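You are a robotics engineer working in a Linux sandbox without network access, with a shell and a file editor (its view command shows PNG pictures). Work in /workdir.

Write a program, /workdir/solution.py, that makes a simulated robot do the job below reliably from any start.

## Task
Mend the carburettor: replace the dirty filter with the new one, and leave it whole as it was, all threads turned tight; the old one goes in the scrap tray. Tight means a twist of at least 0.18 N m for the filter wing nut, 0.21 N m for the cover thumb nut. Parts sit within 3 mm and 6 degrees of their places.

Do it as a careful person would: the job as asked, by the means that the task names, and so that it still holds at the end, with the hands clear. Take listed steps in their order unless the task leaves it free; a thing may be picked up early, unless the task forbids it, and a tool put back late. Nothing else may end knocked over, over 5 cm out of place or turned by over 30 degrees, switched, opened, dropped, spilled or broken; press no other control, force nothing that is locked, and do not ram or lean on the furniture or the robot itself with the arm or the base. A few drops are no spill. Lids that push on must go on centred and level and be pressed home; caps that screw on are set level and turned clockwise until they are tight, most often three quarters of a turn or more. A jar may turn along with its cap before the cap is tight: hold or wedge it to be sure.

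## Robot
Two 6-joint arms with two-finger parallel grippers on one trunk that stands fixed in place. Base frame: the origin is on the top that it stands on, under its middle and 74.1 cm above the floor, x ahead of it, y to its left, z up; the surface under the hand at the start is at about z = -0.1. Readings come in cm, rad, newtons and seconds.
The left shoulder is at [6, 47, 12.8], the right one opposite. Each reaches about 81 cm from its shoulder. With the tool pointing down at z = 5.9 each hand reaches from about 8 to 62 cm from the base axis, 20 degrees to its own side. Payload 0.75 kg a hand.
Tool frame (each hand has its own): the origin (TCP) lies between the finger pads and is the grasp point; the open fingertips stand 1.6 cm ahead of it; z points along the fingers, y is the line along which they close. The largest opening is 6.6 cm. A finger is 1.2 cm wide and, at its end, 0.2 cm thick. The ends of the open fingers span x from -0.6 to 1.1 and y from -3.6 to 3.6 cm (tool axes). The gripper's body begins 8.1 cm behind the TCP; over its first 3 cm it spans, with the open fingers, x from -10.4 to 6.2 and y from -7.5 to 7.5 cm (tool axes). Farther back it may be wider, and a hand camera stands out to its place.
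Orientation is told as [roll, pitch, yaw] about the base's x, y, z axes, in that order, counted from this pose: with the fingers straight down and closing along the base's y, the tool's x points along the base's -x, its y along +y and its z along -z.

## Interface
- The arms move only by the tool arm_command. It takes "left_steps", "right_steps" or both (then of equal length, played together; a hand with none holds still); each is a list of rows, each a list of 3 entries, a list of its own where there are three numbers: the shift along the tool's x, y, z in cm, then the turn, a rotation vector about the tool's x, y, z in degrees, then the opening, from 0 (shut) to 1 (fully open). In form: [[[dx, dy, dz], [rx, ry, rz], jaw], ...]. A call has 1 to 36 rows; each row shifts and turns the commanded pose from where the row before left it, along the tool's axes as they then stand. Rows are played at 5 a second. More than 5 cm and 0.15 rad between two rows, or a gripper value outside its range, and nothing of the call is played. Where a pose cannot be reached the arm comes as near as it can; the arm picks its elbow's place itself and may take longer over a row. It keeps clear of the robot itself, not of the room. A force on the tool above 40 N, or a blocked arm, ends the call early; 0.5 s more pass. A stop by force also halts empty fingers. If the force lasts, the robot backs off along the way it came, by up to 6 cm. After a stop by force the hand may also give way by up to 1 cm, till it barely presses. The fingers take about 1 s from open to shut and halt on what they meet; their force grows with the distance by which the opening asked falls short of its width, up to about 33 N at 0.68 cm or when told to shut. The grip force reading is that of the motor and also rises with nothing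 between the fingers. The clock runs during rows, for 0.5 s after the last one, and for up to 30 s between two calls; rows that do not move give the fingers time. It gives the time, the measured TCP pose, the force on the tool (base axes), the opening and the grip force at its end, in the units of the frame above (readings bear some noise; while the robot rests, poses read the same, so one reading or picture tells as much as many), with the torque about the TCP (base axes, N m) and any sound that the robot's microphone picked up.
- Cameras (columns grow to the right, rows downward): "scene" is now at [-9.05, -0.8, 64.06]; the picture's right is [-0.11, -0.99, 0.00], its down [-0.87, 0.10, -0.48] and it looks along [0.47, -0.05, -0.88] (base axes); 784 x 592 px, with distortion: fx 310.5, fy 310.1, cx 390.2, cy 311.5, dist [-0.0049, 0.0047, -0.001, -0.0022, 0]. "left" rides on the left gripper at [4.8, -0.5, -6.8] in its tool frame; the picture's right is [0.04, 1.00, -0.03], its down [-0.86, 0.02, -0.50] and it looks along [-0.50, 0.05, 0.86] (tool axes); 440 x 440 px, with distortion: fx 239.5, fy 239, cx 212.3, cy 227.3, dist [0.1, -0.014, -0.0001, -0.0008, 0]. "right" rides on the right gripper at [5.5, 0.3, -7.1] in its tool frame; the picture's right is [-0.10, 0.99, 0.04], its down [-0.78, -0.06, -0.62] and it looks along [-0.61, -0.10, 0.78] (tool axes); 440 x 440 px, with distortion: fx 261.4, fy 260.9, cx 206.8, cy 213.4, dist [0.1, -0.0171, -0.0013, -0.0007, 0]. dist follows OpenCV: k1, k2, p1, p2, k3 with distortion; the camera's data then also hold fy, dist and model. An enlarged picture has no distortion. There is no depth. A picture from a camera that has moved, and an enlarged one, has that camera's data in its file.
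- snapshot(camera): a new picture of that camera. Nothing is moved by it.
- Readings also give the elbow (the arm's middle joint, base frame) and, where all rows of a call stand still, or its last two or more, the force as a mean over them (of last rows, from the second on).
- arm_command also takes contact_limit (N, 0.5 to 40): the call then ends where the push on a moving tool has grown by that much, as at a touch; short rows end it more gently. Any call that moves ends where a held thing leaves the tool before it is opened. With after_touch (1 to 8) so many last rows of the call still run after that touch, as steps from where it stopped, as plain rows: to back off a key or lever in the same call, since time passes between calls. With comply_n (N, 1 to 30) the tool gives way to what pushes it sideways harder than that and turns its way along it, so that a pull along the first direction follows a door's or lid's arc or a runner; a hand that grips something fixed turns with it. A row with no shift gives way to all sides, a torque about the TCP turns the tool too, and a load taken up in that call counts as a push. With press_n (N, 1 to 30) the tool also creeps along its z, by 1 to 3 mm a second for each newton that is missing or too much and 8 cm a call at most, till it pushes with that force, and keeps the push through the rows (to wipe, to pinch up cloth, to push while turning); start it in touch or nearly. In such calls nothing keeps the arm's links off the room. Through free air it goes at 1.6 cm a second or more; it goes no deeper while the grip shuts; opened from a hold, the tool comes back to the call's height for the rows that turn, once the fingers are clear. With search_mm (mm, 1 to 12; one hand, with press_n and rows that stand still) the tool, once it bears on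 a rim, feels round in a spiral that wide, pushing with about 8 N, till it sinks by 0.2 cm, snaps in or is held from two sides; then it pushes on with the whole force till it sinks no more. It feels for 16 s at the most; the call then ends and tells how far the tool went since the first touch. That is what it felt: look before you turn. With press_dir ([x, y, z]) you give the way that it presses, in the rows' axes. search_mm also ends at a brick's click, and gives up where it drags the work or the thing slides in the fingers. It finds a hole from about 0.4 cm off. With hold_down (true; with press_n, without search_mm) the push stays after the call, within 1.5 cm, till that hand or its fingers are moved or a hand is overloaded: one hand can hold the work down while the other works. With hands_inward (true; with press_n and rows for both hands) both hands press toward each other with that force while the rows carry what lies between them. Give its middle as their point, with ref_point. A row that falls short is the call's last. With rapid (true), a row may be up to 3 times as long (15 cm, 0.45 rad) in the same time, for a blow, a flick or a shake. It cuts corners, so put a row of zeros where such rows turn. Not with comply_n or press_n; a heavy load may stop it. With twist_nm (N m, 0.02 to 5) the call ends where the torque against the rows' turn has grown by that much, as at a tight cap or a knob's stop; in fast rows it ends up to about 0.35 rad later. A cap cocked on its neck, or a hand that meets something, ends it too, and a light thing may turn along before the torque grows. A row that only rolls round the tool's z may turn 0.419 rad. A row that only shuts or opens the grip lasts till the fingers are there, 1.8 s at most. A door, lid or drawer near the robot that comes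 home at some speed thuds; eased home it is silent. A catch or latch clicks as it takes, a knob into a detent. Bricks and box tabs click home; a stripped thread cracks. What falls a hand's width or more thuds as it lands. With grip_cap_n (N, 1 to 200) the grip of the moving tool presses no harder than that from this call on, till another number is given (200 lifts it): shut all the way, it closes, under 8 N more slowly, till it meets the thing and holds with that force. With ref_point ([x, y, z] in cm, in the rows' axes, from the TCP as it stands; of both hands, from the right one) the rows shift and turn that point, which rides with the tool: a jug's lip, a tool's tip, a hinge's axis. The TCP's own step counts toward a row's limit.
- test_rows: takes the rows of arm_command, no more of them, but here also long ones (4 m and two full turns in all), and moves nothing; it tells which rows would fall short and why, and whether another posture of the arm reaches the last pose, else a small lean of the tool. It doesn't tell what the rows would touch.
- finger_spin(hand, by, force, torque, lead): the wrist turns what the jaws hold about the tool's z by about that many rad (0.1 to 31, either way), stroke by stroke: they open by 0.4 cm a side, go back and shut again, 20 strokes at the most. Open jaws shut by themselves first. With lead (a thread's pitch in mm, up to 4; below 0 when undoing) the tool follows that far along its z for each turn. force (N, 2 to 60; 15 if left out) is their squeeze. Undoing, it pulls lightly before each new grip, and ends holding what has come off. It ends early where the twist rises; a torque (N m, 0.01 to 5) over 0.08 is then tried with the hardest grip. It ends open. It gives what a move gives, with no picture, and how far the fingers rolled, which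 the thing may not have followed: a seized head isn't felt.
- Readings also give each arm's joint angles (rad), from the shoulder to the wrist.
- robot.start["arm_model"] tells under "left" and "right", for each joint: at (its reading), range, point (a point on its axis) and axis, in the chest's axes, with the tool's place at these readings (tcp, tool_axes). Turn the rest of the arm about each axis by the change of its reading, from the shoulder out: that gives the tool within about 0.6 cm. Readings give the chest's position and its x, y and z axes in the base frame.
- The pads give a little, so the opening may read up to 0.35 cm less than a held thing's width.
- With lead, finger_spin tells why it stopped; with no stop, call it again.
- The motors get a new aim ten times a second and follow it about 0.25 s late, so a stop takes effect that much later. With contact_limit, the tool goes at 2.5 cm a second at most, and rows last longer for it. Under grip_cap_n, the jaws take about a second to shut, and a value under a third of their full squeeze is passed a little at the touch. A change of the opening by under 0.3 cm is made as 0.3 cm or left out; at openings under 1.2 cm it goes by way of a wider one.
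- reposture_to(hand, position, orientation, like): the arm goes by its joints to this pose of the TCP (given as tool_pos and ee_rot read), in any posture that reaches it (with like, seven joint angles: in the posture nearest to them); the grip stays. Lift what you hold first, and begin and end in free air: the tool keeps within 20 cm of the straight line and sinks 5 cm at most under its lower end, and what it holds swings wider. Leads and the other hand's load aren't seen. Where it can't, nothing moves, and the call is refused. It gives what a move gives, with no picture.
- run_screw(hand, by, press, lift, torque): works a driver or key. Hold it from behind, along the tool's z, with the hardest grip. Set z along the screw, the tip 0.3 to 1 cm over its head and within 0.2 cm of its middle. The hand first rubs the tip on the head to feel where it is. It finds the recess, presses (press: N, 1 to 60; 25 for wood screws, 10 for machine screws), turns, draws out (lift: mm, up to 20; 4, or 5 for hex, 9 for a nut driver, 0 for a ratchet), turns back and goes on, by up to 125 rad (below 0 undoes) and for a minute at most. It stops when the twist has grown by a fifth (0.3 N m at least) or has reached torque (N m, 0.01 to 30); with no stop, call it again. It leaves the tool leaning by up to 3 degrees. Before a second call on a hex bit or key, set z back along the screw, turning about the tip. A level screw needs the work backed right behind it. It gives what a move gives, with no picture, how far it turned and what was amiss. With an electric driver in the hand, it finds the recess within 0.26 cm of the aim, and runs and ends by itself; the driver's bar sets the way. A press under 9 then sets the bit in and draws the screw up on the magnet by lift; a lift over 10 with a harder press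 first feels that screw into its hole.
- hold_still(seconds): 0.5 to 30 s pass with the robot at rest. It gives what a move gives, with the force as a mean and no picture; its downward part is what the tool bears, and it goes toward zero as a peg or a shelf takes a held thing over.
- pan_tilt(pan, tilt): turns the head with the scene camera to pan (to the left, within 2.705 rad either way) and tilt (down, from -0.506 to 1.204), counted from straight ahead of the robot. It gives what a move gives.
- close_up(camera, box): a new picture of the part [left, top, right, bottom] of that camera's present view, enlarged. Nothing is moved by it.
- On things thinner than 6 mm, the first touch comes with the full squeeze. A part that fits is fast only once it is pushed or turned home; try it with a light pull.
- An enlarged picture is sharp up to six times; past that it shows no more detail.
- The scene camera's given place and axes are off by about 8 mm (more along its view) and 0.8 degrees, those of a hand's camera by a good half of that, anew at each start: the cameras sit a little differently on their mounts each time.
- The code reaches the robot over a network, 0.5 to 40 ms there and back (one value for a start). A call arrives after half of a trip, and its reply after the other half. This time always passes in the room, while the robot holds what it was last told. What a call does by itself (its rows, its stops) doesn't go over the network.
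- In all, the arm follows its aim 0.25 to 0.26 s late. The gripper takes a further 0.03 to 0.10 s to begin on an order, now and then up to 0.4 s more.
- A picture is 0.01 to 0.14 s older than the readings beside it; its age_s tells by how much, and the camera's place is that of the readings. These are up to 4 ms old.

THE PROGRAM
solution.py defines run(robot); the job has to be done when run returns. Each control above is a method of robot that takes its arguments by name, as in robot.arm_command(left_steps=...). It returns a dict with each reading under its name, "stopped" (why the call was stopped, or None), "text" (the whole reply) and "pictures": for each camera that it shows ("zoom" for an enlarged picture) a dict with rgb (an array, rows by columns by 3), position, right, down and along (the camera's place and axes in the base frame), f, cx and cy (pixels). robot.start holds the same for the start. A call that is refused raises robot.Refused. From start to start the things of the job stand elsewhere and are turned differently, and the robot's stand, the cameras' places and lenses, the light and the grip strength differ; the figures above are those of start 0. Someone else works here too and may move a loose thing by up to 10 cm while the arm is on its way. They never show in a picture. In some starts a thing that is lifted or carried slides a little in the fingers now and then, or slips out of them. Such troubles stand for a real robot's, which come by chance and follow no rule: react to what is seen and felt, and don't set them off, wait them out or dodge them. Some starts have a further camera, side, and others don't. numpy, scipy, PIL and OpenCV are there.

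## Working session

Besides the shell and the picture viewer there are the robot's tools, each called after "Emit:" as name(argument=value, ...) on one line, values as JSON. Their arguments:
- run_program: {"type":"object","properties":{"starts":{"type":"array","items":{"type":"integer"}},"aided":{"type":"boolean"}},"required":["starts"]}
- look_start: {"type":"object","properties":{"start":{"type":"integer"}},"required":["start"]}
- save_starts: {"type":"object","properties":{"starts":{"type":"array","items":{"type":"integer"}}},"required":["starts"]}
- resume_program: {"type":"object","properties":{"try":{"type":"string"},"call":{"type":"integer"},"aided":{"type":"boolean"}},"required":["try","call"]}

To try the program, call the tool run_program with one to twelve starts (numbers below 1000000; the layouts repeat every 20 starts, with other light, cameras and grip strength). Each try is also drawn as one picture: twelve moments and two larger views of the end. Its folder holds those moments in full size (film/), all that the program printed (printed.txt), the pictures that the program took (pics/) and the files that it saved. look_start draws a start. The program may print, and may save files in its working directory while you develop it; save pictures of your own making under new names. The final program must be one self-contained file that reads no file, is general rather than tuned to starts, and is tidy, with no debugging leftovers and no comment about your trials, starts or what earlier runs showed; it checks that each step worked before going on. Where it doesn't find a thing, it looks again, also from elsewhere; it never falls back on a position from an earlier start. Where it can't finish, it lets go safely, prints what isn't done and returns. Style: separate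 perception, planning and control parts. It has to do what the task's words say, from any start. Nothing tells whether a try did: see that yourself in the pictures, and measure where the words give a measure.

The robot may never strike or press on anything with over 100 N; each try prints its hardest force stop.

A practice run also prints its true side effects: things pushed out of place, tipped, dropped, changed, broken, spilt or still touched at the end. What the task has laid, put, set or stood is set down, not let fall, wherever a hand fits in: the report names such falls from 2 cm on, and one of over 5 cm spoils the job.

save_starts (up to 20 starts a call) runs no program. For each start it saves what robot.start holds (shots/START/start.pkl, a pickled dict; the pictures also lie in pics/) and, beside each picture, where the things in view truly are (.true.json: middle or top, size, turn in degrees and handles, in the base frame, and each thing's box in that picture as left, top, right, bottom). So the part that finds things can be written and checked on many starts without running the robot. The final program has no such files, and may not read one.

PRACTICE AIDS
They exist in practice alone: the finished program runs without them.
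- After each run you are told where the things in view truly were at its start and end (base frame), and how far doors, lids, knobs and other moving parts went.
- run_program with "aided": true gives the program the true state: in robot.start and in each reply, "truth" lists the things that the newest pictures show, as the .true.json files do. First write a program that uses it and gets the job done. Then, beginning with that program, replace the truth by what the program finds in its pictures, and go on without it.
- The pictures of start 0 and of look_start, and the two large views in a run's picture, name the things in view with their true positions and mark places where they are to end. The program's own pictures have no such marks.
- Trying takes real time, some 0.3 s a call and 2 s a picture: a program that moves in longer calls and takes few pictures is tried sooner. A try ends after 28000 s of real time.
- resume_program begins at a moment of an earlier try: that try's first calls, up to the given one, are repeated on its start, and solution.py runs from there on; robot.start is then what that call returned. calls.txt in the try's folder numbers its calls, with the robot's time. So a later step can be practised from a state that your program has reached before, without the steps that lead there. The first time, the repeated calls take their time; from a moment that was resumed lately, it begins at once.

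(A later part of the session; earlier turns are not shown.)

```bash
cd /workdir && cat src/40_control.py src/45_skills.py
```

```text
# ======================================================================================
# Control: the moves of one arm
# ======================================================================================

class Arm:
    """Drives one arm by its joints, leading each by its sag and its friction."""

    SLIDING_LEAD = np.array([5.0, 10.5, 8.5, 1.5, 1.5, 5.0]) * 1e-3
    NUDGING_LEAD = np.array([4.5, 8.5, 6.0, 0.0, 0.0, 3.5]) * 1e-3
    CLOSE_ENOUGH = np.array([5.0, 8.0, np.inf, np.inf, np.inf, 30.0]) * 1e-3
    TOUCH = 8.0   # N read when the hand bears on something

    def __init__(self, robot, name):
        self.robot, self.name = robot, name
        start = robot.start
        self.kinematics = Kinematics(np.add(start["arm_model"][name]["point"][1], start["chest position"]).round(1))
        self.read(start)
        self.camera = Camera(robot, name, start["pictures"][name])
        self.mount = inverse(self.kinematics.nominal_pose(self.joints)) @ given_pose(start["pictures"][name])
        self.guess_aim()
        self.jaw = 1.0
        self.part, self.hold = None, None   # the held part and its pose in the tool's frame

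    # ---- readings

    def read(self, reply):
        def reading(key):
            return np.array(reply[f"{self.name}_{key}"], float)

        side, crank = (-1 if self.name == "left" else 1), Kinematics.ELBOW_CRANK
        angles = reading("joint angles")[[0, 1, 3, 4, 5, 6]] * (side, 1, 1, side, 1, side) + (0, crank, -crank, 0, 0, 0)
        tool = pose(reading("tool_pos"), Rotation.from_euler("xyz", reading("ee_rot")).as_rotvec()) @ about_y(np.pi)

        def disagreement(q):
            difference = inverse(tool) @ self.kinematics.nominal_pose(q)
            return np.r_[q - angles, difference[:3, 3] / 25, turn_of(difference)]

        self.joints = angles - np.linalg.lstsq(jacobian(disagreement, angles), disagreement(angles), rcond=None)[0]
        self.force, self.twist, self.gap = reading("ft_force"), reading("moment")[2], float(reading("finger_gap"))

    @property
    def tool(self):
        return self.kinematics.true_pose(self.joints)

    @property
    def height(self):
        return self.tool[2, 3]

    def look(self, point, radius, blockers=()):
        data = self.camera.close_up(self.tool @ self.kinematics.camera_error @ self.mount, point, radius)
        camera = self.kinematics.true_camera(self.joints, given_pose(data))
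        return Picture(data, camera, [(fingers_shape(self.gap), self.tool), *blockers], self.joints)

    # ---- aims

    @staticmethod
    def sag(q):
        upper, fore = np.sin(q[1]), np.sin(q[1] + q[2])
        return np.array([0, -13 * upper - 10 * fore, -12.3 * fore, 0, 0, 0]) * 1e-3

    @property
    def lead(self):
        return self.aim - self.sag(self.joints) - self.joints

    def guess_aim(self):
        """After a stop the robot holds the arm where it is, with an aim that is only roughly known."""
        self.aim, self.aim_known = self.joints + self.sag(self.joints), False
        self.commanded = self.kinematics.nominal_pose(self.aim)

    def play(self, aims, expected=None, **options):
        """Send aims for the joints as rows. True if they were stopped for the expected reason."""
        for first in range(0, len(aims), 36):
            rows = []
            for aim in aims[first:first + 36]:
                step = inverse(self.commanded) @ self.kinematics.nominal_pose(aim)
                shift, turn = step[:3, 3].round(2), (turn_of(step) / DEG).round(2)   # as the robot rounds them
                rows.append([shift.tolist(), turn.tolist(), self.jaw])
                self.aim, self.commanded = aim, self.commanded @ pose(shift, turn * DEG)
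            reply = self.robot.arm_command(**{f"{self.name}_steps": rows}, **options)
            self.read(reply)
            stop = reply["stopped"]
            if stop:
                self.guess_aim()
            if self.part and (self.gap < 0.15 or "left the tool" in (stop or "")):
                part, self.part = self.part, None
                raise Dropped(part, self.tool[:3, 3])
            if stop and "left the tool" in stop:
                return self.play(aims[first:], expected, **options)
            if stop and (expected is None or expected not in stop):
                raise Trouble(stop)
            if stop:
                return True
        return False

    def anchor(self):
        """In free air, give the robot an absolute aim, so that the relative rows count from a known one."""
        aim = np.clip(self.aim, Kinematics.LOWEST, Kinematics.HIGHEST)
        target = self.kinematics.nominal_pose(aim) @ about_y(np.pi)
        self.read(self.robot.reposture_to(hand=self.name, position=target[:3, 3].tolist(),
                                          orientation=Rotation.from_matrix(target[:3, :3]).as_euler("xyz").tolist()))
        self.aim, self.aim_known, self.commanded = aim, True, self.kinematics.nominal_pose(aim)

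    def relax(self):
        self.play([self.joints + self.sag(self.joints)])

    # ---- moves

    def follow(self, path):
        lead, last, aims = self.lead, self.joints, []
        for tool in path:
            goal = self.kinematics.true_joints(tool)
            step = inverse(self.kinematics.true_pose(last)) @ tool
            for q in np.linspace(last, goal, 2 + int(max(norm(step[:3, 3]) / 2.5, norm(turn_of(step)) / 0.1)))[1:]:
                lead = np.clip(lead + 4 * (q - last), -self.SLIDING_LEAD, self.SLIDING_LEAD)
                aims.append(q + self.sag(q) + lead)
                last = q
        self.play(aims)

    def glide(self, goal, step=0.7):
        start = self.tool
        change = inverse(start) @ goal
        shares = np.linspace(0, 1, 2 + int(norm(change[:3, 3]) / step))[1:]
        self.follow([start @ pose(change[:3, 3] * share, turn_of(change) * share) for share in shares])

    def settle(self, goal, across=0.1, upward=0.2, point=(0, 0, PADS)):
        """Nudge the joints until this point of the tool is where the goal has it.

        With `upward` None only the wrist is used, so that a downward push is kept.
        """
        target, joints = apply(goal, point), self.kinematics.true_joints(goal)
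        for attempt in range(16):
            error = target - apply(self.tool, point)
            lenience = 1 + 0.06 * attempt
            if norm(error[:2]) < across * lenience and (upward is None or abs(error[2]) < upward * lenience):
                return
            slope = jacobian(lambda q: apply(self.kinematics.true_pose(q), point), self.joints)
            change, lead = np.zeros(6), self.lead
            if upward is not None:
                change = np.where(np.abs(joints - self.joints) > self.CLOSE_ENOUGH, joints - self.joints, 0)
                rise = (error - slope @ change)[2]
                change[2] = rise / slope[2, 2] if abs(rise) > upward else 0
                lead[:3] *= np.where(change[:3] == 0, 0.7, 1)
            wrist = np.linalg.lstsq(slope[:2, 3:5], (error - slope @ change)[:2], rcond=None)[0]
            change[3:5] = np.where(np.abs(wrist) * Kinematics.HAND > 0.6 * across, np.clip(wrist, -0.03, 0.03), 0)
            way = np.sign(change)
            lead = np.where(way == 0, lead, way * np.maximum(way * lead - 0.4 * np.abs(change), self.NUDGING_LEAD))
            self.play([self.joints + self.sag(self.joints) + change + np.clip(lead, -0.03, 0.03)])
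            if norm(self.force) > 22:
                return

    def lower(self, goal, beyond, narrows=()):
        """Step straight down to the goal and at most `beyond` past it. True if the hand comes to bear on something.

        `narrows` are pairs of a rise over the goal and a point of the tool that is centred with care near that rise.
        """
        rise = self.height - goal[2, 3]
        while rise > -beyond:
            distance, point = min(((abs(rise - level - 0.3), point) for level, point in narrows), default=(np.inf, None),
                                  key=lambda pair: pair[0])
            rise -= 0.2 if distance < 0.7 or rise < 0.8 else 0.5
            self.glide(nudged(goal, rise * UP))
            if narrows:
                self.settle(goal, 0.06 if distance < 0.7 else 0.18, None, point)
            if self.force[2] > self.TOUCH and self.height - goal[2, 3] - rise > 0.15:
                return True
        return False

    def roll(self, angle, step=20 * DEG, **options):
        """Turn the hand about its own axis, clockwise from above. True if a twist stopped it."""
        turns = np.linspace(0, angle, 1 + int(np.ceil(abs(angle) / step)))[1:]
        return self.play([self.aim + (0, 0, 0, 0, 0, turn) for turn in turns], "torque", **options)

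    def tug(self):
        """Pull lightly upward. True if the held part comes along."""
        height = self.height
        self.glide(nudged(self.tool, 0.7 * UP))
        if self.height > height + 0.35:
            return True
        self.relax()
        return False

    def feel_in(self):
        """Let the robot feel round under a light push until the held part sinks."""
        self.play([self.aim] * 5, "", press_n=6, search_mm=5)
        self.guess_aim()
        self.anchor()

    # ---- fingers

    def open(self, gap=OPEN):
        self.part, self.jaw = None, min(gap / OPEN, 1.0)
        self.play([self.aim])

    def shut(self, force):
        self.jaw = 0.0
        self.play([self.aim], grip_cap_n=force)


class Worker:
    """What one arm can do at the bench."""

    REST = (24, 0, 18)   # from the shoulder: clear of the bench and of the mast camera's view

    def __init__(self, arm, world):
        self.arm, self.world = arm, world

    def planner(self, *ignore):
        return Planner(self.arm.kinematics, self.world.obstacles(ignore))

    # ---- going and looking

    def travel(self, goal):
        arm = self.arm
        if not arm.aim_known:
            arm.anchor()
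        load = apply(arm.hold, BULKS[arm.part].corners) if arm.part else ()
        arm.follow(Planner(arm.kinematics, self.world.obstacles(), arm.gap, load).route(arm.tool, goal))

    def rest(self):
        self.travel(hand_pose(self.arm.kinematics.shoulder + self.REST, 0))

    def reachable(self, tool, lean=25 * DEG):
        tool = self.planner().within_reach(tool, lean)
        if tool is None:
            raise Trouble("the hand cannot reach that far")
        return tool

    def sight(self, part, guess, radius, **options):
        """Where the hand's camera sees a thing near the guess, or None."""
        arm, blockers = self.arm, self.world.blockers(part)
        if arm.part and arm.part is not part:
            blockers.append((arm.part.shape, arm.tool @ arm.hold))
        picture = arm.look(apply(guess, part.shape.middle), 0.65 * part.shape.size + radius, blockers)
        sighting = locate(picture, part.shape, guess, radius, **options)
        return sighting and sighting.place

    def resight(self, part, radius, **options):
        """Bring the place of a thing on the table up to date."""
        place = self.sight(part, self.world.places[part], radius, **options)
        if place is None:
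            self.world.miss(part)
            raise Trouble(f"the {part.name} is not where it was")
        self.world.places[part] = place
        return place

    def sight_fitted(self, part):
        """Where a part sits on the stud, or None."""
        seat = self.world.seat(part)
        if part.pitch:
            return self.sight(part, seat, 0.2, freedom=ON_THREAD, step=0.07, least=0.35,
                              heights=np.arange(-0.3, STUD_HEIGHT - part.seat + 0.2, 0.12))
        return self.sight(part, seat, 0.4, freedom=ON_STUD, heights=np.arange(-0.3, 1.7, 0.15), least=0.35)

    def finds_on_stud(self, part):
        site = stud_site(self.world, part)
        self.travel(hover_pose(grip_pose(part, site.foot, self.planner(STUD).best_yaw(part, site, 0.0))))
        return self.sight_fitted(part) is not None

    def calibrate(self, views):
        """Calibrate the arm on the closed carburettor. Returns where it finds that, and its sightings."""
        arm, place, sightings = self.arm, self.world.carburettor, []
        for tool in self.planner().viewpoints(arm.mount, self.world.axis + 17 * UP, 2 * views):
            self.travel(tool)
            doubt = 1.5 if len(sightings) > 2 else 4.0
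            picture = arm.look(apply(place, 16 * UP), 6 + doubt)
            sighting = locate(picture, CARBURETTOR, place, doubt, ROUGHLY_STANDING, 0.3,
                              np.linspace(-0.5, 0.5, 5) * doubt, least=0.55)
            if sighting:
                sightings.append(sighting)
                place, errors = calibrate(arm.kinematics, arm.mount, sightings)
                while max(errors) > 2 and len(sightings) > 1:
                    del sightings[np.argmax(errors)]
                    place, errors = calibrate(arm.kinematics, arm.mount, sightings)
                if len(sightings) == views:
                    break
        if len(sightings) < 4:
            raise Trouble(f"the {arm.name} hand's camera does not make out the carburettor")
        return place, sightings

    def touch_top(self):
        """Touch the thumb nut with the shut fingers; returns the joints at the touch."""
        arm, top = self.arm, self.world.axis + CARBURETTOR.height * UP
        yaw = self.planner(STUD).best_yaw(THUMB_NUT, self.site_of(THUMB_NUT), 0.0)
        goal = hand_pose(top, yaw) @ pose(-FINGERTIPS)
        above = nudged(goal, 3 * UP)
        self.travel(above)
        arm.shut(FULL_GRIP)
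        if not arm.lower(nudged(goal, 0.5 * UP), 2.0):
            raise Trouble("the thumb nut is not to be felt")
        arm.relax()
        touch = arm.joints
        arm.glide(self.reachable(above))
        arm.open()
        return touch

    # ---- taking

    def site_of(self, part):
        if part in self.world.fitted:
            return stud_site(self.world, part)
        return Site(self.world.places[part][:3, 3])

    def hover_over(self, part, tilt=0.0):
        """Hover over a part until it is seen where expected. Returns its place and the pose to grip it in."""
        world = self.world
        self.arm.open()
        for _ in range(4):
            site = self.site_of(part)
            yaws = grip_yaws(part, world.places[part]) if part.pitch and not site.on else None
            yaw = self.planner(part, site.on).best_yaw(part, site, tilt, yaws)
            if yaw is None:
                raise Trouble(f"no room to take the {part.name}")
            self.travel(hover_pose(grip_pose(part, site.foot, yaw, tilt)))
            place = self.sight_fitted(part) if site.on else self.resight(part, 2.0)
            if place is None:
                raise Trouble(f"the {part.name} is not to be seen on the stud")
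            twist = wrap(grip_yaws(part, place)[0] - yaw, part.shape.period) if part.pitch else 0.0
            if site.on or norm(place[:2, 3] - site.foot[:2]) < 0.5 and abs(twist) < 0.35:
                return place, grip_pose(part, place[:3, 3], yaw + twist, tilt)
        raise Trouble(f"the {part.name} does not keep still")

    def clasp(self, part, place, grip):
        arm, grip = self.arm, self.reachable(grip, part.lean)
        arm.glide(grip)
        arm.settle(grip, *((0.04, 0.08) if part.pitch else (0.12, 0.15)))
        arm.shut(part.grip_force)
        if abs(arm.gap - part.grip_width) > 0.25:
            raise Trouble(f"the fingers missed the {part.name}")
        arm.part, arm.hold = part, inverse(arm.tool) @ place

    def lift(self, site):
        """Lift the held part clear of where it stands."""
        arm, part = self.arm, self.arm.part
        self.world.places.pop(part, None)
        if part in self.world.fitted:
            self.world.fitted.remove(part)
        goal = nudged(arm.tool, (site.foot[2] + site.lift - (arm.tool @ arm.hold)[2, 3]) * UP)
        for _ in range(3):
            if arm.height > goal[2, 3] - 0.5:
                return
            arm.glide(self.reachable(goal, part.lean + 2 * DEG), 0.4)
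        raise Trouble(f"the {part.name} does not come up")

    def take(self, part, tilt):
        place, grip = self.hover_over(part, tilt)
        self.clasp(part, place, grip)
        self.lift(self.site_of(part))

    def check_hold(self):
        """See how the held part lies in the fingers."""
        arm = self.arm
        place = self.sight(arm.part, arm.tool @ arm.hold, 0.6, freedom=IN_HAND, heights=(-0.6, -0.3, 0, 0.3), turned=False)
        if place is None:
            raise Trouble(f"the {arm.part.name} lies askew in the fingers")
        arm.hold = inverse(arm.tool) @ place

    # ---- putting

    def yaw_for(self, site):
        """The hand's yaw for putting the held part there, or None."""
        return self.planner(site.on).best_yaw(self.arm.part, site, yaw_and_tilt(inverse(self.arm.hold))[1])

    def carry_to(self, site, yaw=None):
        """Bring the held part upright over a site. Returns the hand's pose for having it there."""
        arm = self.arm
        if yaw is None:
            yaw = self.yaw_for(site)
        if yaw is None:
            raise Trouble(f"no room to put the {arm.part.name}")
        self.travel(nudged(put_pose(arm.hold, site.foot, yaw), site.lift * UP))
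        self.check_hold()
        return put_pose(arm.hold, site.foot, yaw)

    def let_go(self):
        self.arm.relax()
        self.arm.open()
        self.arm.glide(self.reachable(hover_pose(self.arm.tool)))

    def set_down(self, site):
        arm, part = self.arm, self.arm.part
        goal = self.carry_to(site)
        if not arm.lower(goal, 1.4) or abs(arm.height - goal[2, 3]) > 0.7:
            raise Trouble(f"the {part.name} does not come to stand")
        self.world.places[part] = arm.tool @ arm.hold
        self.let_go()

    def park(self):
        """Set the held part down on a free spot of the table."""
        part = self.arm.part
        for site in free_spots(self.world, part, self.planner(), (self.world.axis + self.arm.kinematics.shoulder) / 2):
            if self.yaw_for(site) is not None:
                return self.set_down(site)
        raise Trouble(f"no free spot for the {part.name}")

    def slip_on(self, slack, yaw=None):
        """Lower the held part onto the stud until it rests within `slack` of its seat."""
        arm, part = self.arm, self.arm.part
        site = stud_site(self.world, part)
        goal = self.carry_to(site, yaw)
        above = self.reachable(nudged(goal, (site.lift - 0.5) * UP))
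        arm.settle(above, 0.06, 0.2, apply(arm.hold, part.holes[0] * UP))
        for _ in range(3):
            arm.lower(goal, 0.8, [(STUD_HEIGHT - part.seat - hole, apply(arm.hold, hole * UP)) for hole in part.holes])
            self.check_hold()
            if (arm.tool @ arm.hold)[2, 3] < site.foot[2] + slack:
                return
            goal = put_pose(arm.hold, site.foot, yaw_and_tilt(goal)[0])
            arm.feel_in()
        raise Trouble(f"the {part.name} does not go down on the stud")

    def fit(self):
        part = self.arm.part
        self.slip_on(0.35)
        self.world.fitted.append(part)
        self.let_go()

    def check_seated(self, part):
        place, seat = self.sight_fitted(part), self.world.seat(part)
        if place is None or norm(place[:3, 3] - seat[:3, 3]) > 0.4 or norm(place[:2, 2]) > 3 * DEG:
            raise Trouble(f"the {part.name} is not down on its seat")

    # ---- nuts

    def strokes(self, part, way):
        """Grip the nut on the stud again and again; yields how far it may then be turned (`way` 1 is clockwise)."""
        arm, seat = self.arm, self.world.seat(part)[:3, 3]
        low, high = self.planner(STUD).stroke(part, self.site_of(part))
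        place, _ = self.hover_over(part)
        rise, spin = place[2, 3] - seat[2], bearing(place[:, 0])
        for _ in range(24):
            place = pose(seat + max(rise, 0) * UP, spin * UP)
            yaws = low + (grip_yaws(part, place, way) - low) % (2 * np.pi)
            yaw = way * max(way * yaws[yaws <= high])
            grip = grip_pose(part, place[:3, 3], yaw)
            arm.roll(arm.kinematics.true_joints(grip)[5] - arm.joints[5])
            self.clasp(part, place, grip)
            before = arm.joints[5]
            yield yaw - (low if way > 0 else high)
            turned = arm.joints[5] - before
            rise, spin = rise - part.pitch * turned / (2 * np.pi), spin - turned
            arm.relax()
            arm.open(5.3)
        raise Trouble(f"the {part.name} turns without end")

    def unscrew(self, part):
        for angle in self.strokes(part, -1):
            self.arm.roll(angle, 12 * DEG)
            if self.arm.tug():
                return self.lift(self.site_of(part))

    def start_thread(self):
        """Set the held nut on the stud and turn it until the thread holds it."""
        arm, part = self.arm, self.arm.part
        site = stud_site(self.world, part)
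        low, high = self.planner(STUD).stroke(part, site)
        for _ in range(3):
            self.slip_on(1.3, high)
            arm.roll(high - low, 8 * DEG, twist_nm=0.2)
            if not arm.tug():
                self.world.fitted.append(part)
                return self.let_go()
            self.lift(site)
        raise Trouble(f"the thread of the {part.name} does not take")

    def tighten(self, part):
        arm, drag = self.arm, []
        for angle in self.strokes(part, 1):
            end = arm.joints[5] + angle
            if not arm.roll(angle - 20 * DEG, 6 * DEG, twist_nm=0.2):
                drag.append(abs(arm.twist))
                continue
            wanted = TIGHT + (np.median(drag) if drag else 0.15)
            for _ in range(30):
                if arm.twist > wanted or arm.joints[5] > end:
                    break
                arm.roll(2 * DEG)
            tight = arm.twist > wanted
            self.let_go()
            if not tight:
                raise Trouble(f"the {part.name} is not tight yet")
            return

    # ---- after a trouble

    def back_off(self):
        """Get the hand into free air. It keeps a loose part that it holds."""
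        arm, world = self.arm, self.world
        if arm.part is None or arm.part in world.fitted:
            return self.let_go()
        foot = (arm.tool @ arm.hold)[:3, 3]
        on_stud = norm(foot[:2] - world.axis[:2]) < 3
        self.lift(stud_site(world, arm.part) if on_stud else Site(world.axis, 5.0))
```

```bash
cd /workdir && cat src/50_job.py && cat dev/hooks.py && cat dev/build.sh dev/ed.py dev/lg.sh dev/resume.py && ls /tmp/src_v1
```

```text
# ======================================================================================
# The job
# ======================================================================================

class Job:
    def __init__(self, robot):
        arms = [Arm(robot, name) for name in ("left", "right")]
        self.world = World([arm.kinematics.shoulder for arm in arms])
        self.workers = [Worker(arm, self.world) for arm in arms]
        self.scene = SceneCamera(robot)
        self.busy = None   # the worker whose arm is over the bench
        self.troubles = (Trouble, robot.Refused)

    @property
    def fitter(self):
        return self.workers[0]

    def survey(self):
        world = self.world
        for worker in self.workers:
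            worker.rest()
        for pan in (0, 0.4, -0.4):
            leaflet = locate(self.scene.turn(pan, 1.0), LEAFLET, pose((40, 0, 0)), 35, ROUGHLY_STANDING, 1.0)
            if leaflet:
                world.leaflet = leaflet.place
                picture = self.scene.look(20 * heading(2 * pan), 33)
                carburettor = locate(picture, CARBURETTOR, pose((20, 0, 0)), 35, step=0.5, allowed=world.before_leaflet)
                if carburettor:
                    world.carburettor, world.fitted = carburettor.place, [DIRTY_FILTER, WING_NUT, COVER, THUMB_NUT]
                    return
        raise Trouble("the carburettor is not to be seen")

    def adopt(self, carburettor):
        """Bring all that the mast camera tells into line with a better place of the carburettor."""
        world = self.world
        shift = carburettor[:3, 3] - world.axis
        world.carburettor, world.leaflet = carburettor, nudged(world.leaflet, shift)
        self.scene.shift = self.scene.shift + shift

    def calibrate(self):
        self.workers.sort(key=lambda worker: norm(worker.arm.kinematics.shoulder - self.world.axis))
        fitter, helper = self.workers
        place, sightings = self.engage(fitter).calibrate(9)
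        self.adopt(place)
        self.adopt(calibrate(fitter.arm.kinematics, fitter.arm.mount, sightings, fitter.touch_top())[0])
        place, _ = self.engage(helper).calibrate(6)
        helper.arm.kinematics.shift += self.world.axis - place[:3, 3]

    def views(self, part):
        """Pictures in which to seek a thing, each with the middle and the radius of the search."""
        world, blockers = self.world, self.world.blockers(part)
        self.engage(None)
        if part in world.missing:
            near = np.r_[world.missing[part][:2], world.axis[2]]
            yield self.scene.look(near, 12 + part.shape.size / 2, blockers), near, 12
        bench = np.r_[20, 0, world.axis[2]]
        yield self.scene.look(bench, 33, blockers), bench, 42
        for tool in self.fitter.planner().viewpoints(self.fitter.arm.mount, world.axis + 17 * UP, 6):
            self.engage(self.fitter).travel(tool)
            yield self.fitter.arm.look(world.axis, np.inf, blockers), bench, 42

    def find(self, part):
        world = self.world
        if part in world.places or part in world.fitted or self.holder(part):
            return
        if norm(world.missing.get(part, np.full(3, np.inf))[:2] - world.axis[:2]) < 4:
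            if self.engage(self.fitter).finds_on_stud(part):
                world.fitted.append(part)
                del world.missing[part]
                return
        for picture, middle, radius in self.views(part):
            sighting = locate(picture, part.shape, pose(middle), radius, allowed=world.on_bench, least=0.5)
            if sighting:
                world.places[part] = sighting.place
                world.missing.pop(part, None)
                return
        raise Trouble(f"the {part.name} is not to be seen")

    def holder(self, part):
        return next((worker for worker in self.workers if worker.arm.part is part), None)

    def engage(self, worker):
        """Clear the bench for a worker, or for the mast camera if it is None."""
        if self.busy not in (None, worker):
            self.busy.rest()
        self.busy = worker
        return worker

    def fetch(self, part, goal, workers):
        """Get the part into the hand of one of these workers that can bring it to the goal; returns that worker."""
        world, holder = self.world, self.holder(part)
        if holder:
            if holder in workers and holder.yaw_for(goal) is not None:
                return self.engage(holder)
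            self.engage(holder).park()
        self.find(part)
        source = self.fitter.site_of(part)
        for worker in workers:
            tilt = carry_tilt(world, worker.arm.kinematics, part, [source, goal], TILTS[:1] if part.pitch else TILTS)
            if tilt is not None:
                self.engage(worker).take(part, tilt)
                return worker
        for spot in free_spots(world, part, self.fitter.planner(part), (source.foot + goal.foot) / 2):
            for first, second in (self.workers, self.workers[::-1]):
                tilt = carry_tilt(world, first.arm.kinematics, part, [spot, source])
                if tilt is not None and second in workers and carry_tilt(world, second.arm.kinematics, part, [spot, goal], TILTS[:3]) is not None:
                    self.engage(first).take(part, tilt)
                    first.set_down(spot)
                    return self.fetch(part, goal, [second])
        raise Trouble(f"the {part.name} is out of reach")

    def take_off(self, part):
        fitter = self.engage(self.fitter)
        if part in self.world.fitted:
            if part.pitch:
                fitter.unscrew(part)
            else:
                self.fetch(part, stud_site(self.world, part), [fitter])
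        if fitter.arm.part:
            fitter.park()
        self.find(part)

    def scrap(self, part):
        self.find(TRAY)
        worker = self.fetch(part, tray_site(self.world), self.workers)
        worker.carry_to(tray_site(self.world))
        worker.resight(TRAY, 1.8, step=0.25, least=0.3, turned=False)
        worker.set_down(tray_site(self.world))

    def put_on(self, part):
        self.find(part)
        if part not in self.world.fitted:
            self.fetch(part, stud_site(self.world, part), [self.fitter])
            if part.pitch:
                self.fitter.start_thread()
            else:
                self.fitter.fit()
        if part.pitch:
            self.fitter.tighten(part)
        self.fitter.check_seated(part)

    def persist(self, step, *arguments):
        """Do a step; after a trouble, go on with it from where things stand."""
        for tries_left in reversed(range(6)):
            try:
                return step(*arguments)
            except self.troubles as trouble:
                print("Trouble:", trouble)
                if isinstance(trouble, Dropped):
                    self.world.missing[trouble.part] = trouble.position
                if self.busy:
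                    self.busy.back_off()
                if not tries_left:
                    raise

    def do(self):
        self.survey()
        self.calibrate()
        self.find(TRAY)
        self.find(NEW_FILTER)
        for part in (THUMB_NUT, COVER, WING_NUT):
            self.persist(self.take_off, part)
        self.persist(self.scrap, DIRTY_FILTER)
        for part in (NEW_FILTER, WING_NUT, COVER, THUMB_NUT):
            self.persist(self.put_on, part)
        self.engage(None)


def run(robot):
    try:
        Job(robot).do()
    except Trouble as trouble:
        print("Not done:", trouble)

# ---- development hooks (never part of the final program)
import pickle, time, traceback
np.set_printoptions(precision=2,suppress=True,linewidth=220)
_LOG=open('log.txt','w'); _S=dict(depth=0,calls=0,zooms=0,clock=0,recs=[],truth={},new={},plays=[],quiet=0,job=None)
import re
_print=print
def print(*a,**k):
    if a[0]!='Trouble:': _print(*a,**k)
def log(*a):
    t=''.join(f" <T {k.replace('filter ','').replace('cover t','t')[:5]} {v[0]} y{v[1]:.0f} t{v[2]}>" for k,v in _S['new'].items()); _S['new'].clear()
    print(f"{_S['calls']:4d} {_S['clock']:4.0f} "+' '*_S['depth']+re.sub(' +',' ',' '.join(map(str,a))+t).replace('[ ','[').replace(' ]',']'),file=_LOG,flush=True)
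def _ps(m): 
    return f"{m[:3,3]} yaw {bearing(m[:,0])/DEG:.0f} lean {np.arcsin(np.clip(m[:2,2],-1,1))/DEG}{'' if m[2,2]>0 else ' v'}"
def _s(x):
    if isinstance(x,Part): return x.name
    if isinstance(x,np.ndarray) and x.shape==(4,4): return _ps(x)
    if isinstance(x,Site): return f"Site{x.foot}"
    if isinstance(x,Worker): return x.arm.name
    if isinstance(x,(float,np.floating)): return f"{x:.2f}"
    if isinstance(x,(tuple,list)): return '('+', '.join(map(_s,x))+')'
    if callable(x): return getattr(x,'__name__','f')
    return str(x)[:80]
def _arm(a):
    t=a.tool; y,ti=yaw_and_tilt(t); w=_S['job'].world
    rel=apply(t,(0,0,PADS))-(w.axis if w.carburettor is not None else 0)
    return f"| {a.name[0]} {rel} y{y/DEG:.0f} t {ti/DEG:.1f} F {a.force} M {a.twist:.2f} gap {a.gap:.2f}"+(f" foot {(t@a.hold)[:3,3]-w.axis}" if a.part else '')
def _wrap(cls,name,after=True,before=True):
    f=getattr(cls,name,None)
    if f is None: return
    def g(self,*a,**k):
        if cls is Job: _S['job']=self
        if before: log(name,*map(_s,a))
        _S['depth']+=1; c=_S['calls']; q=_S['quiet']; _S['quiet']+=name=='lower'
        try: r=f(self,*a,**k)
        except Exception as e:
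            if not getattr(e,'_seen',0):
                log('!!',name,type(e).__name__,e); e._seen=1; _S.setdefault('troubles',[]).append(f"{_S['calls']}:{e}"[:70])
                if not isinstance(e,Trouble): log(traceback.format_exc())
            raise
        finally: _S['depth']-=1; _S['quiet']=q
        if after and not q: log('=' if before else '.',name,f"({_S['calls']-c})",'' if r is None else _s(r),_arm(self) if cls is Arm else '')
        return r
    g.__name__=name
    setattr(cls,name,g)
for n in 'anchor settle lower roll tug feel_in shut'.split(): _wrap(Arm,n,before=False)
for n,f in list(vars(Worker).items()):
    if callable(f) and n not in ('__init__','planner','reachable','site_of','sight','sight_fitted','strokes','travel','rest','clasp','check_hold','yaw_for','resight','let_go','back_off','hover_over','carry_to','lift'): _wrap(Worker,n,after=False)
for n in ('travel','clasp','check_hold'): _wrap(Worker,n,after=False,before=False)
_read=Arm.read
def _read2(self,r):
    _read(self,r)
    if hasattr(self,'aim'): _S['plays'].append((_S['calls'],self.name,self.aim.copy(),self.joints.copy(),self.force,self.twist,self.gap,self.aim_known,self.tool,dict(_S['truth']),r.get(self.name+'_moment')))
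Arm.read=_read2
for n,f in list(vars(Job).items()):
    if callable(f) and n not in ('__init__','views','engage','holder','persist','find'): _wrap(Job,n,after=False)
_names={id(v):k for k,v in list(globals().items()) if isinstance(v,Shape)}; _names.update({id(v.shape):k for k,v in list(globals().items()) if isinstance(v,Part)})
def _rec(picture,shape,guess,r,note):
    nm=_names.get(id(shape),'?'); arm=getattr(picture,'arm',None); w=_S['job'].world
    _S['recs'].append(dict(zoom=picture.zoom,call=_S['calls'],shape=nm,guess=guess,place=r and r.place,score=r and r.score,camera=picture.camera,joints=picture.joints,arm=arm,axis=None if w.carburettor is None else w.axis.copy(),note=note))
    pickle.dump(_S['recs'],open('recs.pkl','wb'))
    extra=''
    if r and arm and arm['held']==nm: extra=' HOLD '+_ps(inverse(arm['tool'])@r.place)
    log(note,f'#{picture.zoom}',nm,'none' if not r else f"{r.score:.2f} d {r.place[:3,3]-guess[:3,3]} {_ps(r.place)}"+extra)
_locate=locate
def locate(picture,shape,guess,*a,**k):
    t=time.process_time(); r=_locate(picture,shape,guess,*a,**k); _rec(picture,shape,guess,r,f'locate[{time.process_time()-t:.1f}s]'); return r
_calibrate=calibrate
def calibrate(k,m,s,touch=None):
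    p,e=_calibrate(k,m,s,touch); log('calib',k.offsets/DEG,(inverse(m)@k.camera_error@m)[:3,3],p[:3,3],np.array(e)); return p,e
def _look(cls):
    f=cls.look
    def g(self,*a,**k):
        p=f(self,*a,**k); p.zoom=_S['calls']
        if cls is Arm: p.arm=dict(name=self.name,mount=self.mount,tool=self.tool,gap=self.gap,held=self.part and _names[id(self.part.shape)],shoulder=self.kinematics.shoulder)
        return p
    cls.look=g
_look(Arm); _look(SceneCamera)
class _Robot:
    def __init__(s,r): s.r=r; s.start=r.start; s.Refused=r.Refused; s.peak=0
    def __getattr__(s,n):
        def g(**k):
            _S['calls']+=1
            r=getattr(s.r,n)(**k); _S['clock']=r.get('clock',_S['clock'])
            if r.get('stopped'): log('STOP',r['stopped'][:150])
            for l in r.get('text','').splitlines():
                if 'sound' in l.lower() or 'heard' in l.lower() or 'microphone' in l.lower(): log('SOUND',l[:200])
            for h in ('left','right'):
                if h+'_ft_force' in r:
                    F=norm(r[h+'_ft_force']); s.peak=max(s.peak,F)
                    if F>25: log('FORCE',h,r[h+'_ft_force'])
            for t in r.get('truth') or []:
                if 'centre' in t:
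                    v=(t['centre'],t.get('yaw'),t.get('tilt'))
                    if _S['truth'].get(t['name'])!=v: _S['truth'][t['name']]=v; _S['new'][t['name']]=v
            return r
        return g
_run=run
def run(robot):
    R=_Robot(robot); t=time.process_time()
    try: _run(R)
    except Exception as e: _print('CRASH',repr(e)[:200],[f'{f.name}:{f.line}'[:90] for f in traceback.extract_tb(e.__traceback__) if f.name!='g'][-2:])
    finally: pickle.dump(_S['plays'],open('plays.pkl','wb')); _print('peak',round(R.peak),'cpu',round(time.process_time()-t),_S.get('troubles',''))
import io, base64, zlib
_named={id(v):k for k,v in list(globals().items()) if isinstance(v,(Part,Solid,Shape,type)) and not k.startswith('_')}
class _P(pickle.Pickler):
    def persistent_id(s,o):
        if isinstance(o,_Robot): return '@robot'
        if isinstance(o,type) and o.__name__=='Refused': return '@refused'
        return _named.get(id(o))
_S['snaps']={}
def _snapping(name):
    f=getattr(Arm,name)
    def g(self,*a,**k):
        try: return f(self,*a,**k)
        finally:
            b=io.BytesIO(); _P(b).dump(_S['job']); _S['snaps'][_S['calls']]=zlib.compress(b.getvalue())
    setattr(Arm,name,g)
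_snapping('play'); _snapping('anchor')
_run2=run
def run(robot):
    try: _run2(robot)
    finally: pickle.dump(_S['snaps'],open('snaps.pkl','wb'))
def _restore(R,text):
    class U(pickle.Unpickler):
        def persistent_load(s,k): return R if k=='@robot' else R.Refused if k=='@refused' else globals()[k]
    job=_S['job']=U(io.BytesIO(zlib.decompress(base64.b64decode(text)))).load(); return job
#!/bin/sh
cd /workdir && cat src/*.py dev/hooks.py $1 > solution.py && python -m py_compile solution.py
# tiny editing helper: sub(file, old, new); block(file, start, end, new)
def _p(f):
    import glob; return glob.glob(f'/workdir/src/{f}*.py')[0] if f[0].isdigit() else f
def sub(f,old,new):
    p=_p(f); s=open(p).read(); assert s.count(old)==1,(s.count(old),old); open(p,'w').write(s.replace(old,new))
def block(f,start,end,new):
    p=_p(f); s=open(p).read(); assert s.count(start)==1,(s.count(start),start); a=s.index(start); b=s.index(end,a+len(start)) if end else len(s)
    open(p,'w').write(s[:a]+new+s[b:])
#!/bin/sh
# lg.sh RUN from to [width] [exclude-regex]
awk -v a=$2 -v b=$3 '$1>=a && $1<=b' /workdir/runs/$1/log.txt | grep -v -E "${5:-NOTHING}" | sed 's/  */ /g' | cut -c1-${4:-190}
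# resume.py RUN CALL tail.py : tail defines go(job)
import sys,pickle,base64,glob,os
S=pickle.load(open(glob.glob(f'/workdir/runs/{sys.argv[1]}/snaps.pkl')[0],'rb')); c=int(sys.argv[2]); k=max(n for n in S if n<=c)
open('/tmp/tail.py','w').write(open(sys.argv[3]).read()+f"\ndef _run(R):\n    _S['calls']={c}\n    go(_restore(R,{base64.b64encode(S[k])!r}))\n")
os.system('sh /workdir/dev/build.sh /tmp/tail.py'); print('state of call',k)
00_head.py
10_shapes.py
20_perception.py
30_planning.py
40_control.py
45_skills.py
50_job.py
```

```bash
cd /workdir && cat /tmp/src_v1/30_planning.py; mkdir -p backup && cp -r /tmp/src_v1 backup/ && cp runs/030_start127/solution.py backup/solution_030.py
```

```text
# ======================================================================================
# Planning: clear hand poses, routes and parking places
# ======================================================================================

OPEN = 6.6            # the fingers' widest gap
PADS = 0.9            # how far ahead of the TCP the middle of a grip lies
TIGHT = 0.36          # N m: the twist that the nuts get, well over the least that is asked
ROLLS = np.arange(-160, 161, 20) * DEG
TILTS = np.arange(0, 41, 10) * DEG

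MAST = [Solid(cylinder(4.7, -1, 10, sides=12)),
        Solid(np.vstack([lathe((2.4, 8), sides=12), lathe((2.4, 55), sides=12) + (-14, 0, 0)]))]
ARM_BASE = Solid(cylinder(9.0, -14, 4, sides=12))
EASEL = Solid(slab([(-0.5, 0), (14.5, 27), (20, 27), (20, 0)], 43))
BODY = [Solid(cylinder(9.0, 0, 1.2, sides=12)), Solid(cylinder(6.0, 0, 9.4, sides=12))]
STUD = Solid(cylinder(1.5, 0, STUD_HEIGHT, sides=12))


def hand_pose(position, yaw, tilt=0.0):
    """A pose with the fingers closing level; they point down, and by `tilt` along the yaw."""
    return pose(position, yaw * UP) @ about_y(np.pi - tilt)


def yaw_and_tilt(tool):
    yaw = bearing(tool[:, 1]) - np.pi / 2
    return yaw, np.arctan2(tool[:3, 2] @ heading(yaw), -tool[2, 2])


def grip_pose(part, foot, yaw, tilt=0.0):
    """The hand's pose for holding an upright part that stands at `foot`."""
    return hand_pose(foot + part.grip_height * UP, yaw, tilt) @ pose(-PADS * UP)


def grip_yaws(part, place):
    """The hand's yaws at which it can hold a nut by its flats."""
    return bearing(place[:, 0]) + part.flats + np.arange(0, 2 * np.pi - 1e-6, part.shape.period)


def put_pose(hold, foot, yaw):
    """The hand's pose, at this yaw, in which a part with this hold stands upright at `foot`."""
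    return pose(foot, (yaw - yaw_and_tilt(inverse(hold))[0]) * UP) @ inverse(hold)


def hover_pose(grip):
    """From here the hand looks at a part before it closes in."""
    return nudged(grip @ pose(-3 * UP), 2 * UP)


def hand_spheres(gap):
    """Spheres (x, y, z, radius) that fill the gripper, in the tool's frame."""
    sections = ((1.3, -0.35, 0.35, 0.3), (0, -0.6, 0.6, 0.45), (-2, -1.0, 1.0, 0.8), (-4, -1.3, 1.4, 1.1),
                (-6.3, -1.6, 2.1, 1.3))
    fingers = [(x, side * (gap / 2 + r), z, r) for z, left, right, r in sections
               for x in (left, right) for side in (-1, 1)]
    rail = [(x, y, -9.7, 1.8) for x in (-1, 1) for y in (-6, -3, 0, 3, 6)]
    cameras = [(5.3, 0, -7.2, 1.5), (3.2, 0, -8.5, 1.2), (-8, 0, -12.6, 3.2), (-4.5, 0, -12.5, 2.4)]
    return np.array(fingers + rail + cameras + [(0, 0, z, 4.0) for z in (-13.5, -17, -20.5)])


def bulk(shape):
    """Corners of a coarse prism round a part."""
    return cylinder(norm(shape.corners[:, :2]).max() * 1.03, 0, shape.height, sides=12)


@dataclass
class World:
    """What is known of the bench. A thing that is held or lost has no place."""
    shoulders: list
    carburettor: np.ndarray = None
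    leaflet: np.ndarray = None
    fitted: list = field(default_factory=list)
    places: dict = field(default_factory=dict)

    @property
    def axis(self):
        """Where the stud's axis meets the table."""
        return self.carburettor[:3, 3]

    def seat(self, part):
        return pose(self.axis + part.seat * UP)

    def before_leaflet(self, points):
        local = apply(inverse(self.leaflet), points)
        return (local[:, 0] < -1) | (np.abs(local[:, 1]) > 25)

    def obstacles(self, ignore=()):
        """(solid, place) pairs of everything but the ignored things; the stud stands for all that is on it."""
        found = [(solid, np.eye(4)) for solid in MAST] + [(ARM_BASE, pose(s)) for s in self.shoulders]
        if self.carburettor is not None:
            found += [(EASEL, self.leaflet)] + [(solid, self.carburettor) for solid in BODY]
            if STUD not in ignore:
                found += [(STUD, self.carburettor)] + [(BULKS[part], self.seat(part)) for part in self.fitted]
        return found + [(BULKS[part], place) for part, place in self.places.items() if part not in ignore]

    def blockers(self, sought):
        """(shape, place) pairs of what may hide the sought thing."""
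        places = {**self.places, **{part: self.seat(part) for part in self.fitted}}
        others = [(part.shape, place) for part, place in places.items() if part not in (sought, TRAY)]
        return others + [(BARE_STUD, self.carburettor)]


BULKS = {part: Solid(bulk(part.shape)) for part in (THUMB_NUT, COVER, WING_NUT, DIRTY_FILTER, NEW_FILTER)}
BULKS[TRAY] = TRAY.shape.solids[0]


@dataclass
class Site:
    """Where a part is taken from or put: its foot, how far it must be lifted there, and what it meets."""
    foot: np.ndarray
    lift: float = 3.0
    on: object = None


def stud_site(world, part):
    return Site(world.axis + part.seat * UP, STUD_HEIGHT + 1.2 - part.seat, STUD)


def tray_site(world):
    return Site(apply(world.places[TRAY], 0.4 * UP), 5.0, TRAY)


class Planner:
    """Plans for one arm among fixed obstacles; `load` are points of what it holds, in the tool's frame."""

    def __init__(self, kinematics, obstacles, gap=OPEN, load=()):
        self.kinematics = kinematics
        self.planes = np.vstack([solid.planes @ inverse(place) for solid, place in obstacles])
        self.firsts = np.cumsum([0] + [len(solid.planes) for solid, _ in obstacles[:-1]])
        self.spheres = np.vstack([hand_spheres(gap)] + [(*point, 0.0) for point in load])

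    def distances(self, points):
        heights = points @ self.planes[:, :3].T + self.planes[:, 3]
        return np.maximum.reduceat(heights, self.firsts, axis=1).min(axis=1)

    def clearance(self, tool):
        q = self.kinematics.true_joints(tool)
        forearm = heading(q[0]) * np.sin(q[1] + q[2]) + UP * np.cos(q[1] + q[2])
        arm = apply(tool, -Kinematics.HAND * UP) - np.outer((6, 12, 18), forearm)
        distances = self.distances(np.vstack([apply(tool, self.spheres[:, :3]), arm]))
        return (distances - np.r_[self.spheres[:, 3], 4, 4, 3]).min()

    def outward(self, point):
        return bearing(point - self.kinematics.shoulder)

    def within_reach(self, tool, most_lean):
        """The pose, leant outward about the TCP no more than it takes to reach it; None if that fails."""
        sideways = heading(self.outward(tool[:3, 3]) - np.pi / 2)
        leant = (nudged(tool, turn=lean * sideways) for lean in np.arange(0, most_lean + 1e-6, DEG))
        return next(filter(self.kinematics.reaches, leant), None)

    def room(self, tools, most_lean=0.0):
        """The least clearance of these poses; minus infinity if one is out of reach."""
        least = np.inf
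        for tool in tools:
            tool = self.within_reach(tool, most_lean)
            if tool is None:
                return -np.inf
            least = min(least, self.clearance(tool))
        return least

    def route(self, start, goal):
        """Poses along a clear way: up, round the shoulder (drawn in if need be), and down."""
        shoulder = self.kinematics.shoulder * (1, 1, 0)

        def polar(tool):
            yaw, tilt = yaw_and_tilt(tool)
            out = self.outward(tool[:3, 3])
            return np.array([norm(tool[:2, 3] - shoulder[:2]), out, tool[2, 3], wrap(yaw - out), tilt])

        def follow(corners, margin):
            path = []
            for a, b in zip(corners, corners[1:]):
                change = b - a
                steps = max(norm(change[:3] * (1, max(a[0], b[0]), 1)) / 1.8, np.abs(change[3:]).max() / 0.11)
                for radius, out, height, roll, tilt in np.linspace(a, b, int(np.ceil(steps)) + 1)[1:]:
                    tool = hand_pose(shoulder + radius * heading(out) + height * UP, out + roll, tilt)
                    path.append(self.within_reach(tool, 25 * DEG))
                    if path[-1] is None or self.clearance(path[-1]) < margin:
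                        return None
            return path

        first, last = polar(start), polar(goal)
        tightest = min(self.clearance(start), self.clearance(goal)) - 0.4
        ways = itertools.product((2.5, 1.2), (None, 36, 27), (0, 3, 6, 10, 15, 20, 25))
        for margin, drawn_in, rise in ways:
            tops = [np.r_[end[:2], max(first[2], last[2]) + rise, end[3:]] for end in (first, last)]
            inner = [np.r_[min(top[0], drawn_in), top[1:]] for top in tops] if drawn_in else []
            path = follow([first, tops[0], *inner, tops[1], last], min(margin, tightest))
            if path is not None:
                return path
        raise Trouble("no clear way for the arm")

    def best_yaw(self, part, site, tilt, yaws=None):
        """The hand's yaw with the most room for taking or putting the part there, or None."""
        out = self.outward(site.foot)
        best, best_merit = None, -np.inf
        for yaw in out + ROLLS if yaws is None else yaws:
            grip = grip_pose(part, site.foot, yaw, tilt)
            room = self.room([nudged(grip, site.lift * UP), hover_pose(grip), grip], part.lean)
            merit = min(room, 3.5) - 0.4 * abs(wrap(yaw - out))
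            if room > 0.7 and merit > best_merit:
                best, best_merit = yaw, merit
        return best

    def stroke(self, part, site):
        """The widest span of yaws through which the hand can turn a nut there."""
        yaws = self.outward(site.foot) + ROLLS
        clear = [self.room([grip_pose(part, site.foot, yaw)], part.lean) > 1.2 for yaw in yaws]
        runs = [[yaw for yaw, _ in run] for ok, run in itertools.groupby(zip(yaws, clear), lambda pair: pair[1]) if ok]
        longest = max(runs, key=len, default=[0.0])
        if longest[-1] - longest[0] < np.pi - 1e-6:
            raise Trouble(f"no room to turn the {part.name}")
        return longest[0], longest[-1]

    def viewpoints(self, mount, point, count):
        """Hand poses, as unlike each other as can be, from which its camera sees the point."""
        tools = []
        spots = ((0, -1, 13), (0, -3, 17), (-5, -3, 16), (5, -3, 16), (0, 2, 24))
        for roll, tilt, spot in itertools.product(ROLLS[1::2], np.arange(-30, 46, 15) * DEG, spots):
            tool = hand_pose((0, 0, 0), self.outward(point) + roll, tilt)
            tool[:3, 3] = point - apply(tool @ mount, spot)
            if self.room([tool]) > 4.0 and abs(wrap(yaw_and_tilt(tool)[0] - self.outward(tool[:3, 3]))) < ROLLS[-1]:
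                tools.append(tool)
        if not tools:
            return []
        joints = np.array([self.kinematics.true_joints(tool) for tool in tools]) * (3, 2, 1, 2, 2, 0.8)
        chosen = [norm(joints - np.median(joints, axis=0)).argmin()]
        while len(chosen) < min(count, len(tools)):
            chosen.append(norm(joints[:, None] - joints[chosen]).min(axis=1).argmax())
        return [tools[index] for index in chosen]


def free_spots(world, part, planner, near):
    """Bare places on the table between the arms with room round them, the nearest first."""
    spots = np.array(list(itertools.product(np.arange(6, 41, 2.0), np.arange(-36, 37, 2.0), [world.axis[2]])))
    room = planner.distances(spots + 0.5 * UP) - part.shape.size / 2
    from_shoulders = norm(spots[:, None, :2] - np.array(world.shoulders)[:, :2]).min(axis=1)
    cost = norm(spots[:, :2] - near[:2]) + 3 * np.maximum(7.5 - room, 0)
    usable = (room > 3.5) & (from_shoulders > 23)
    return [Site(spot) for spot in spots[usable][cost[usable].argsort()]]


def carry_tilt(world, kinematics, part, sites, tilts=TILTS):
    """The least tilt of the hand with which the arm can serve all the sites, or None."""
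    planners = [Planner(kinematics, world.obstacles((part, site.on))) for site in sites]
    return next((tilt for tilt in tilts if all(planner.best_yaw(part, site, tilt) is not None
                                               for planner, site in zip(planners, sites))), None)
```

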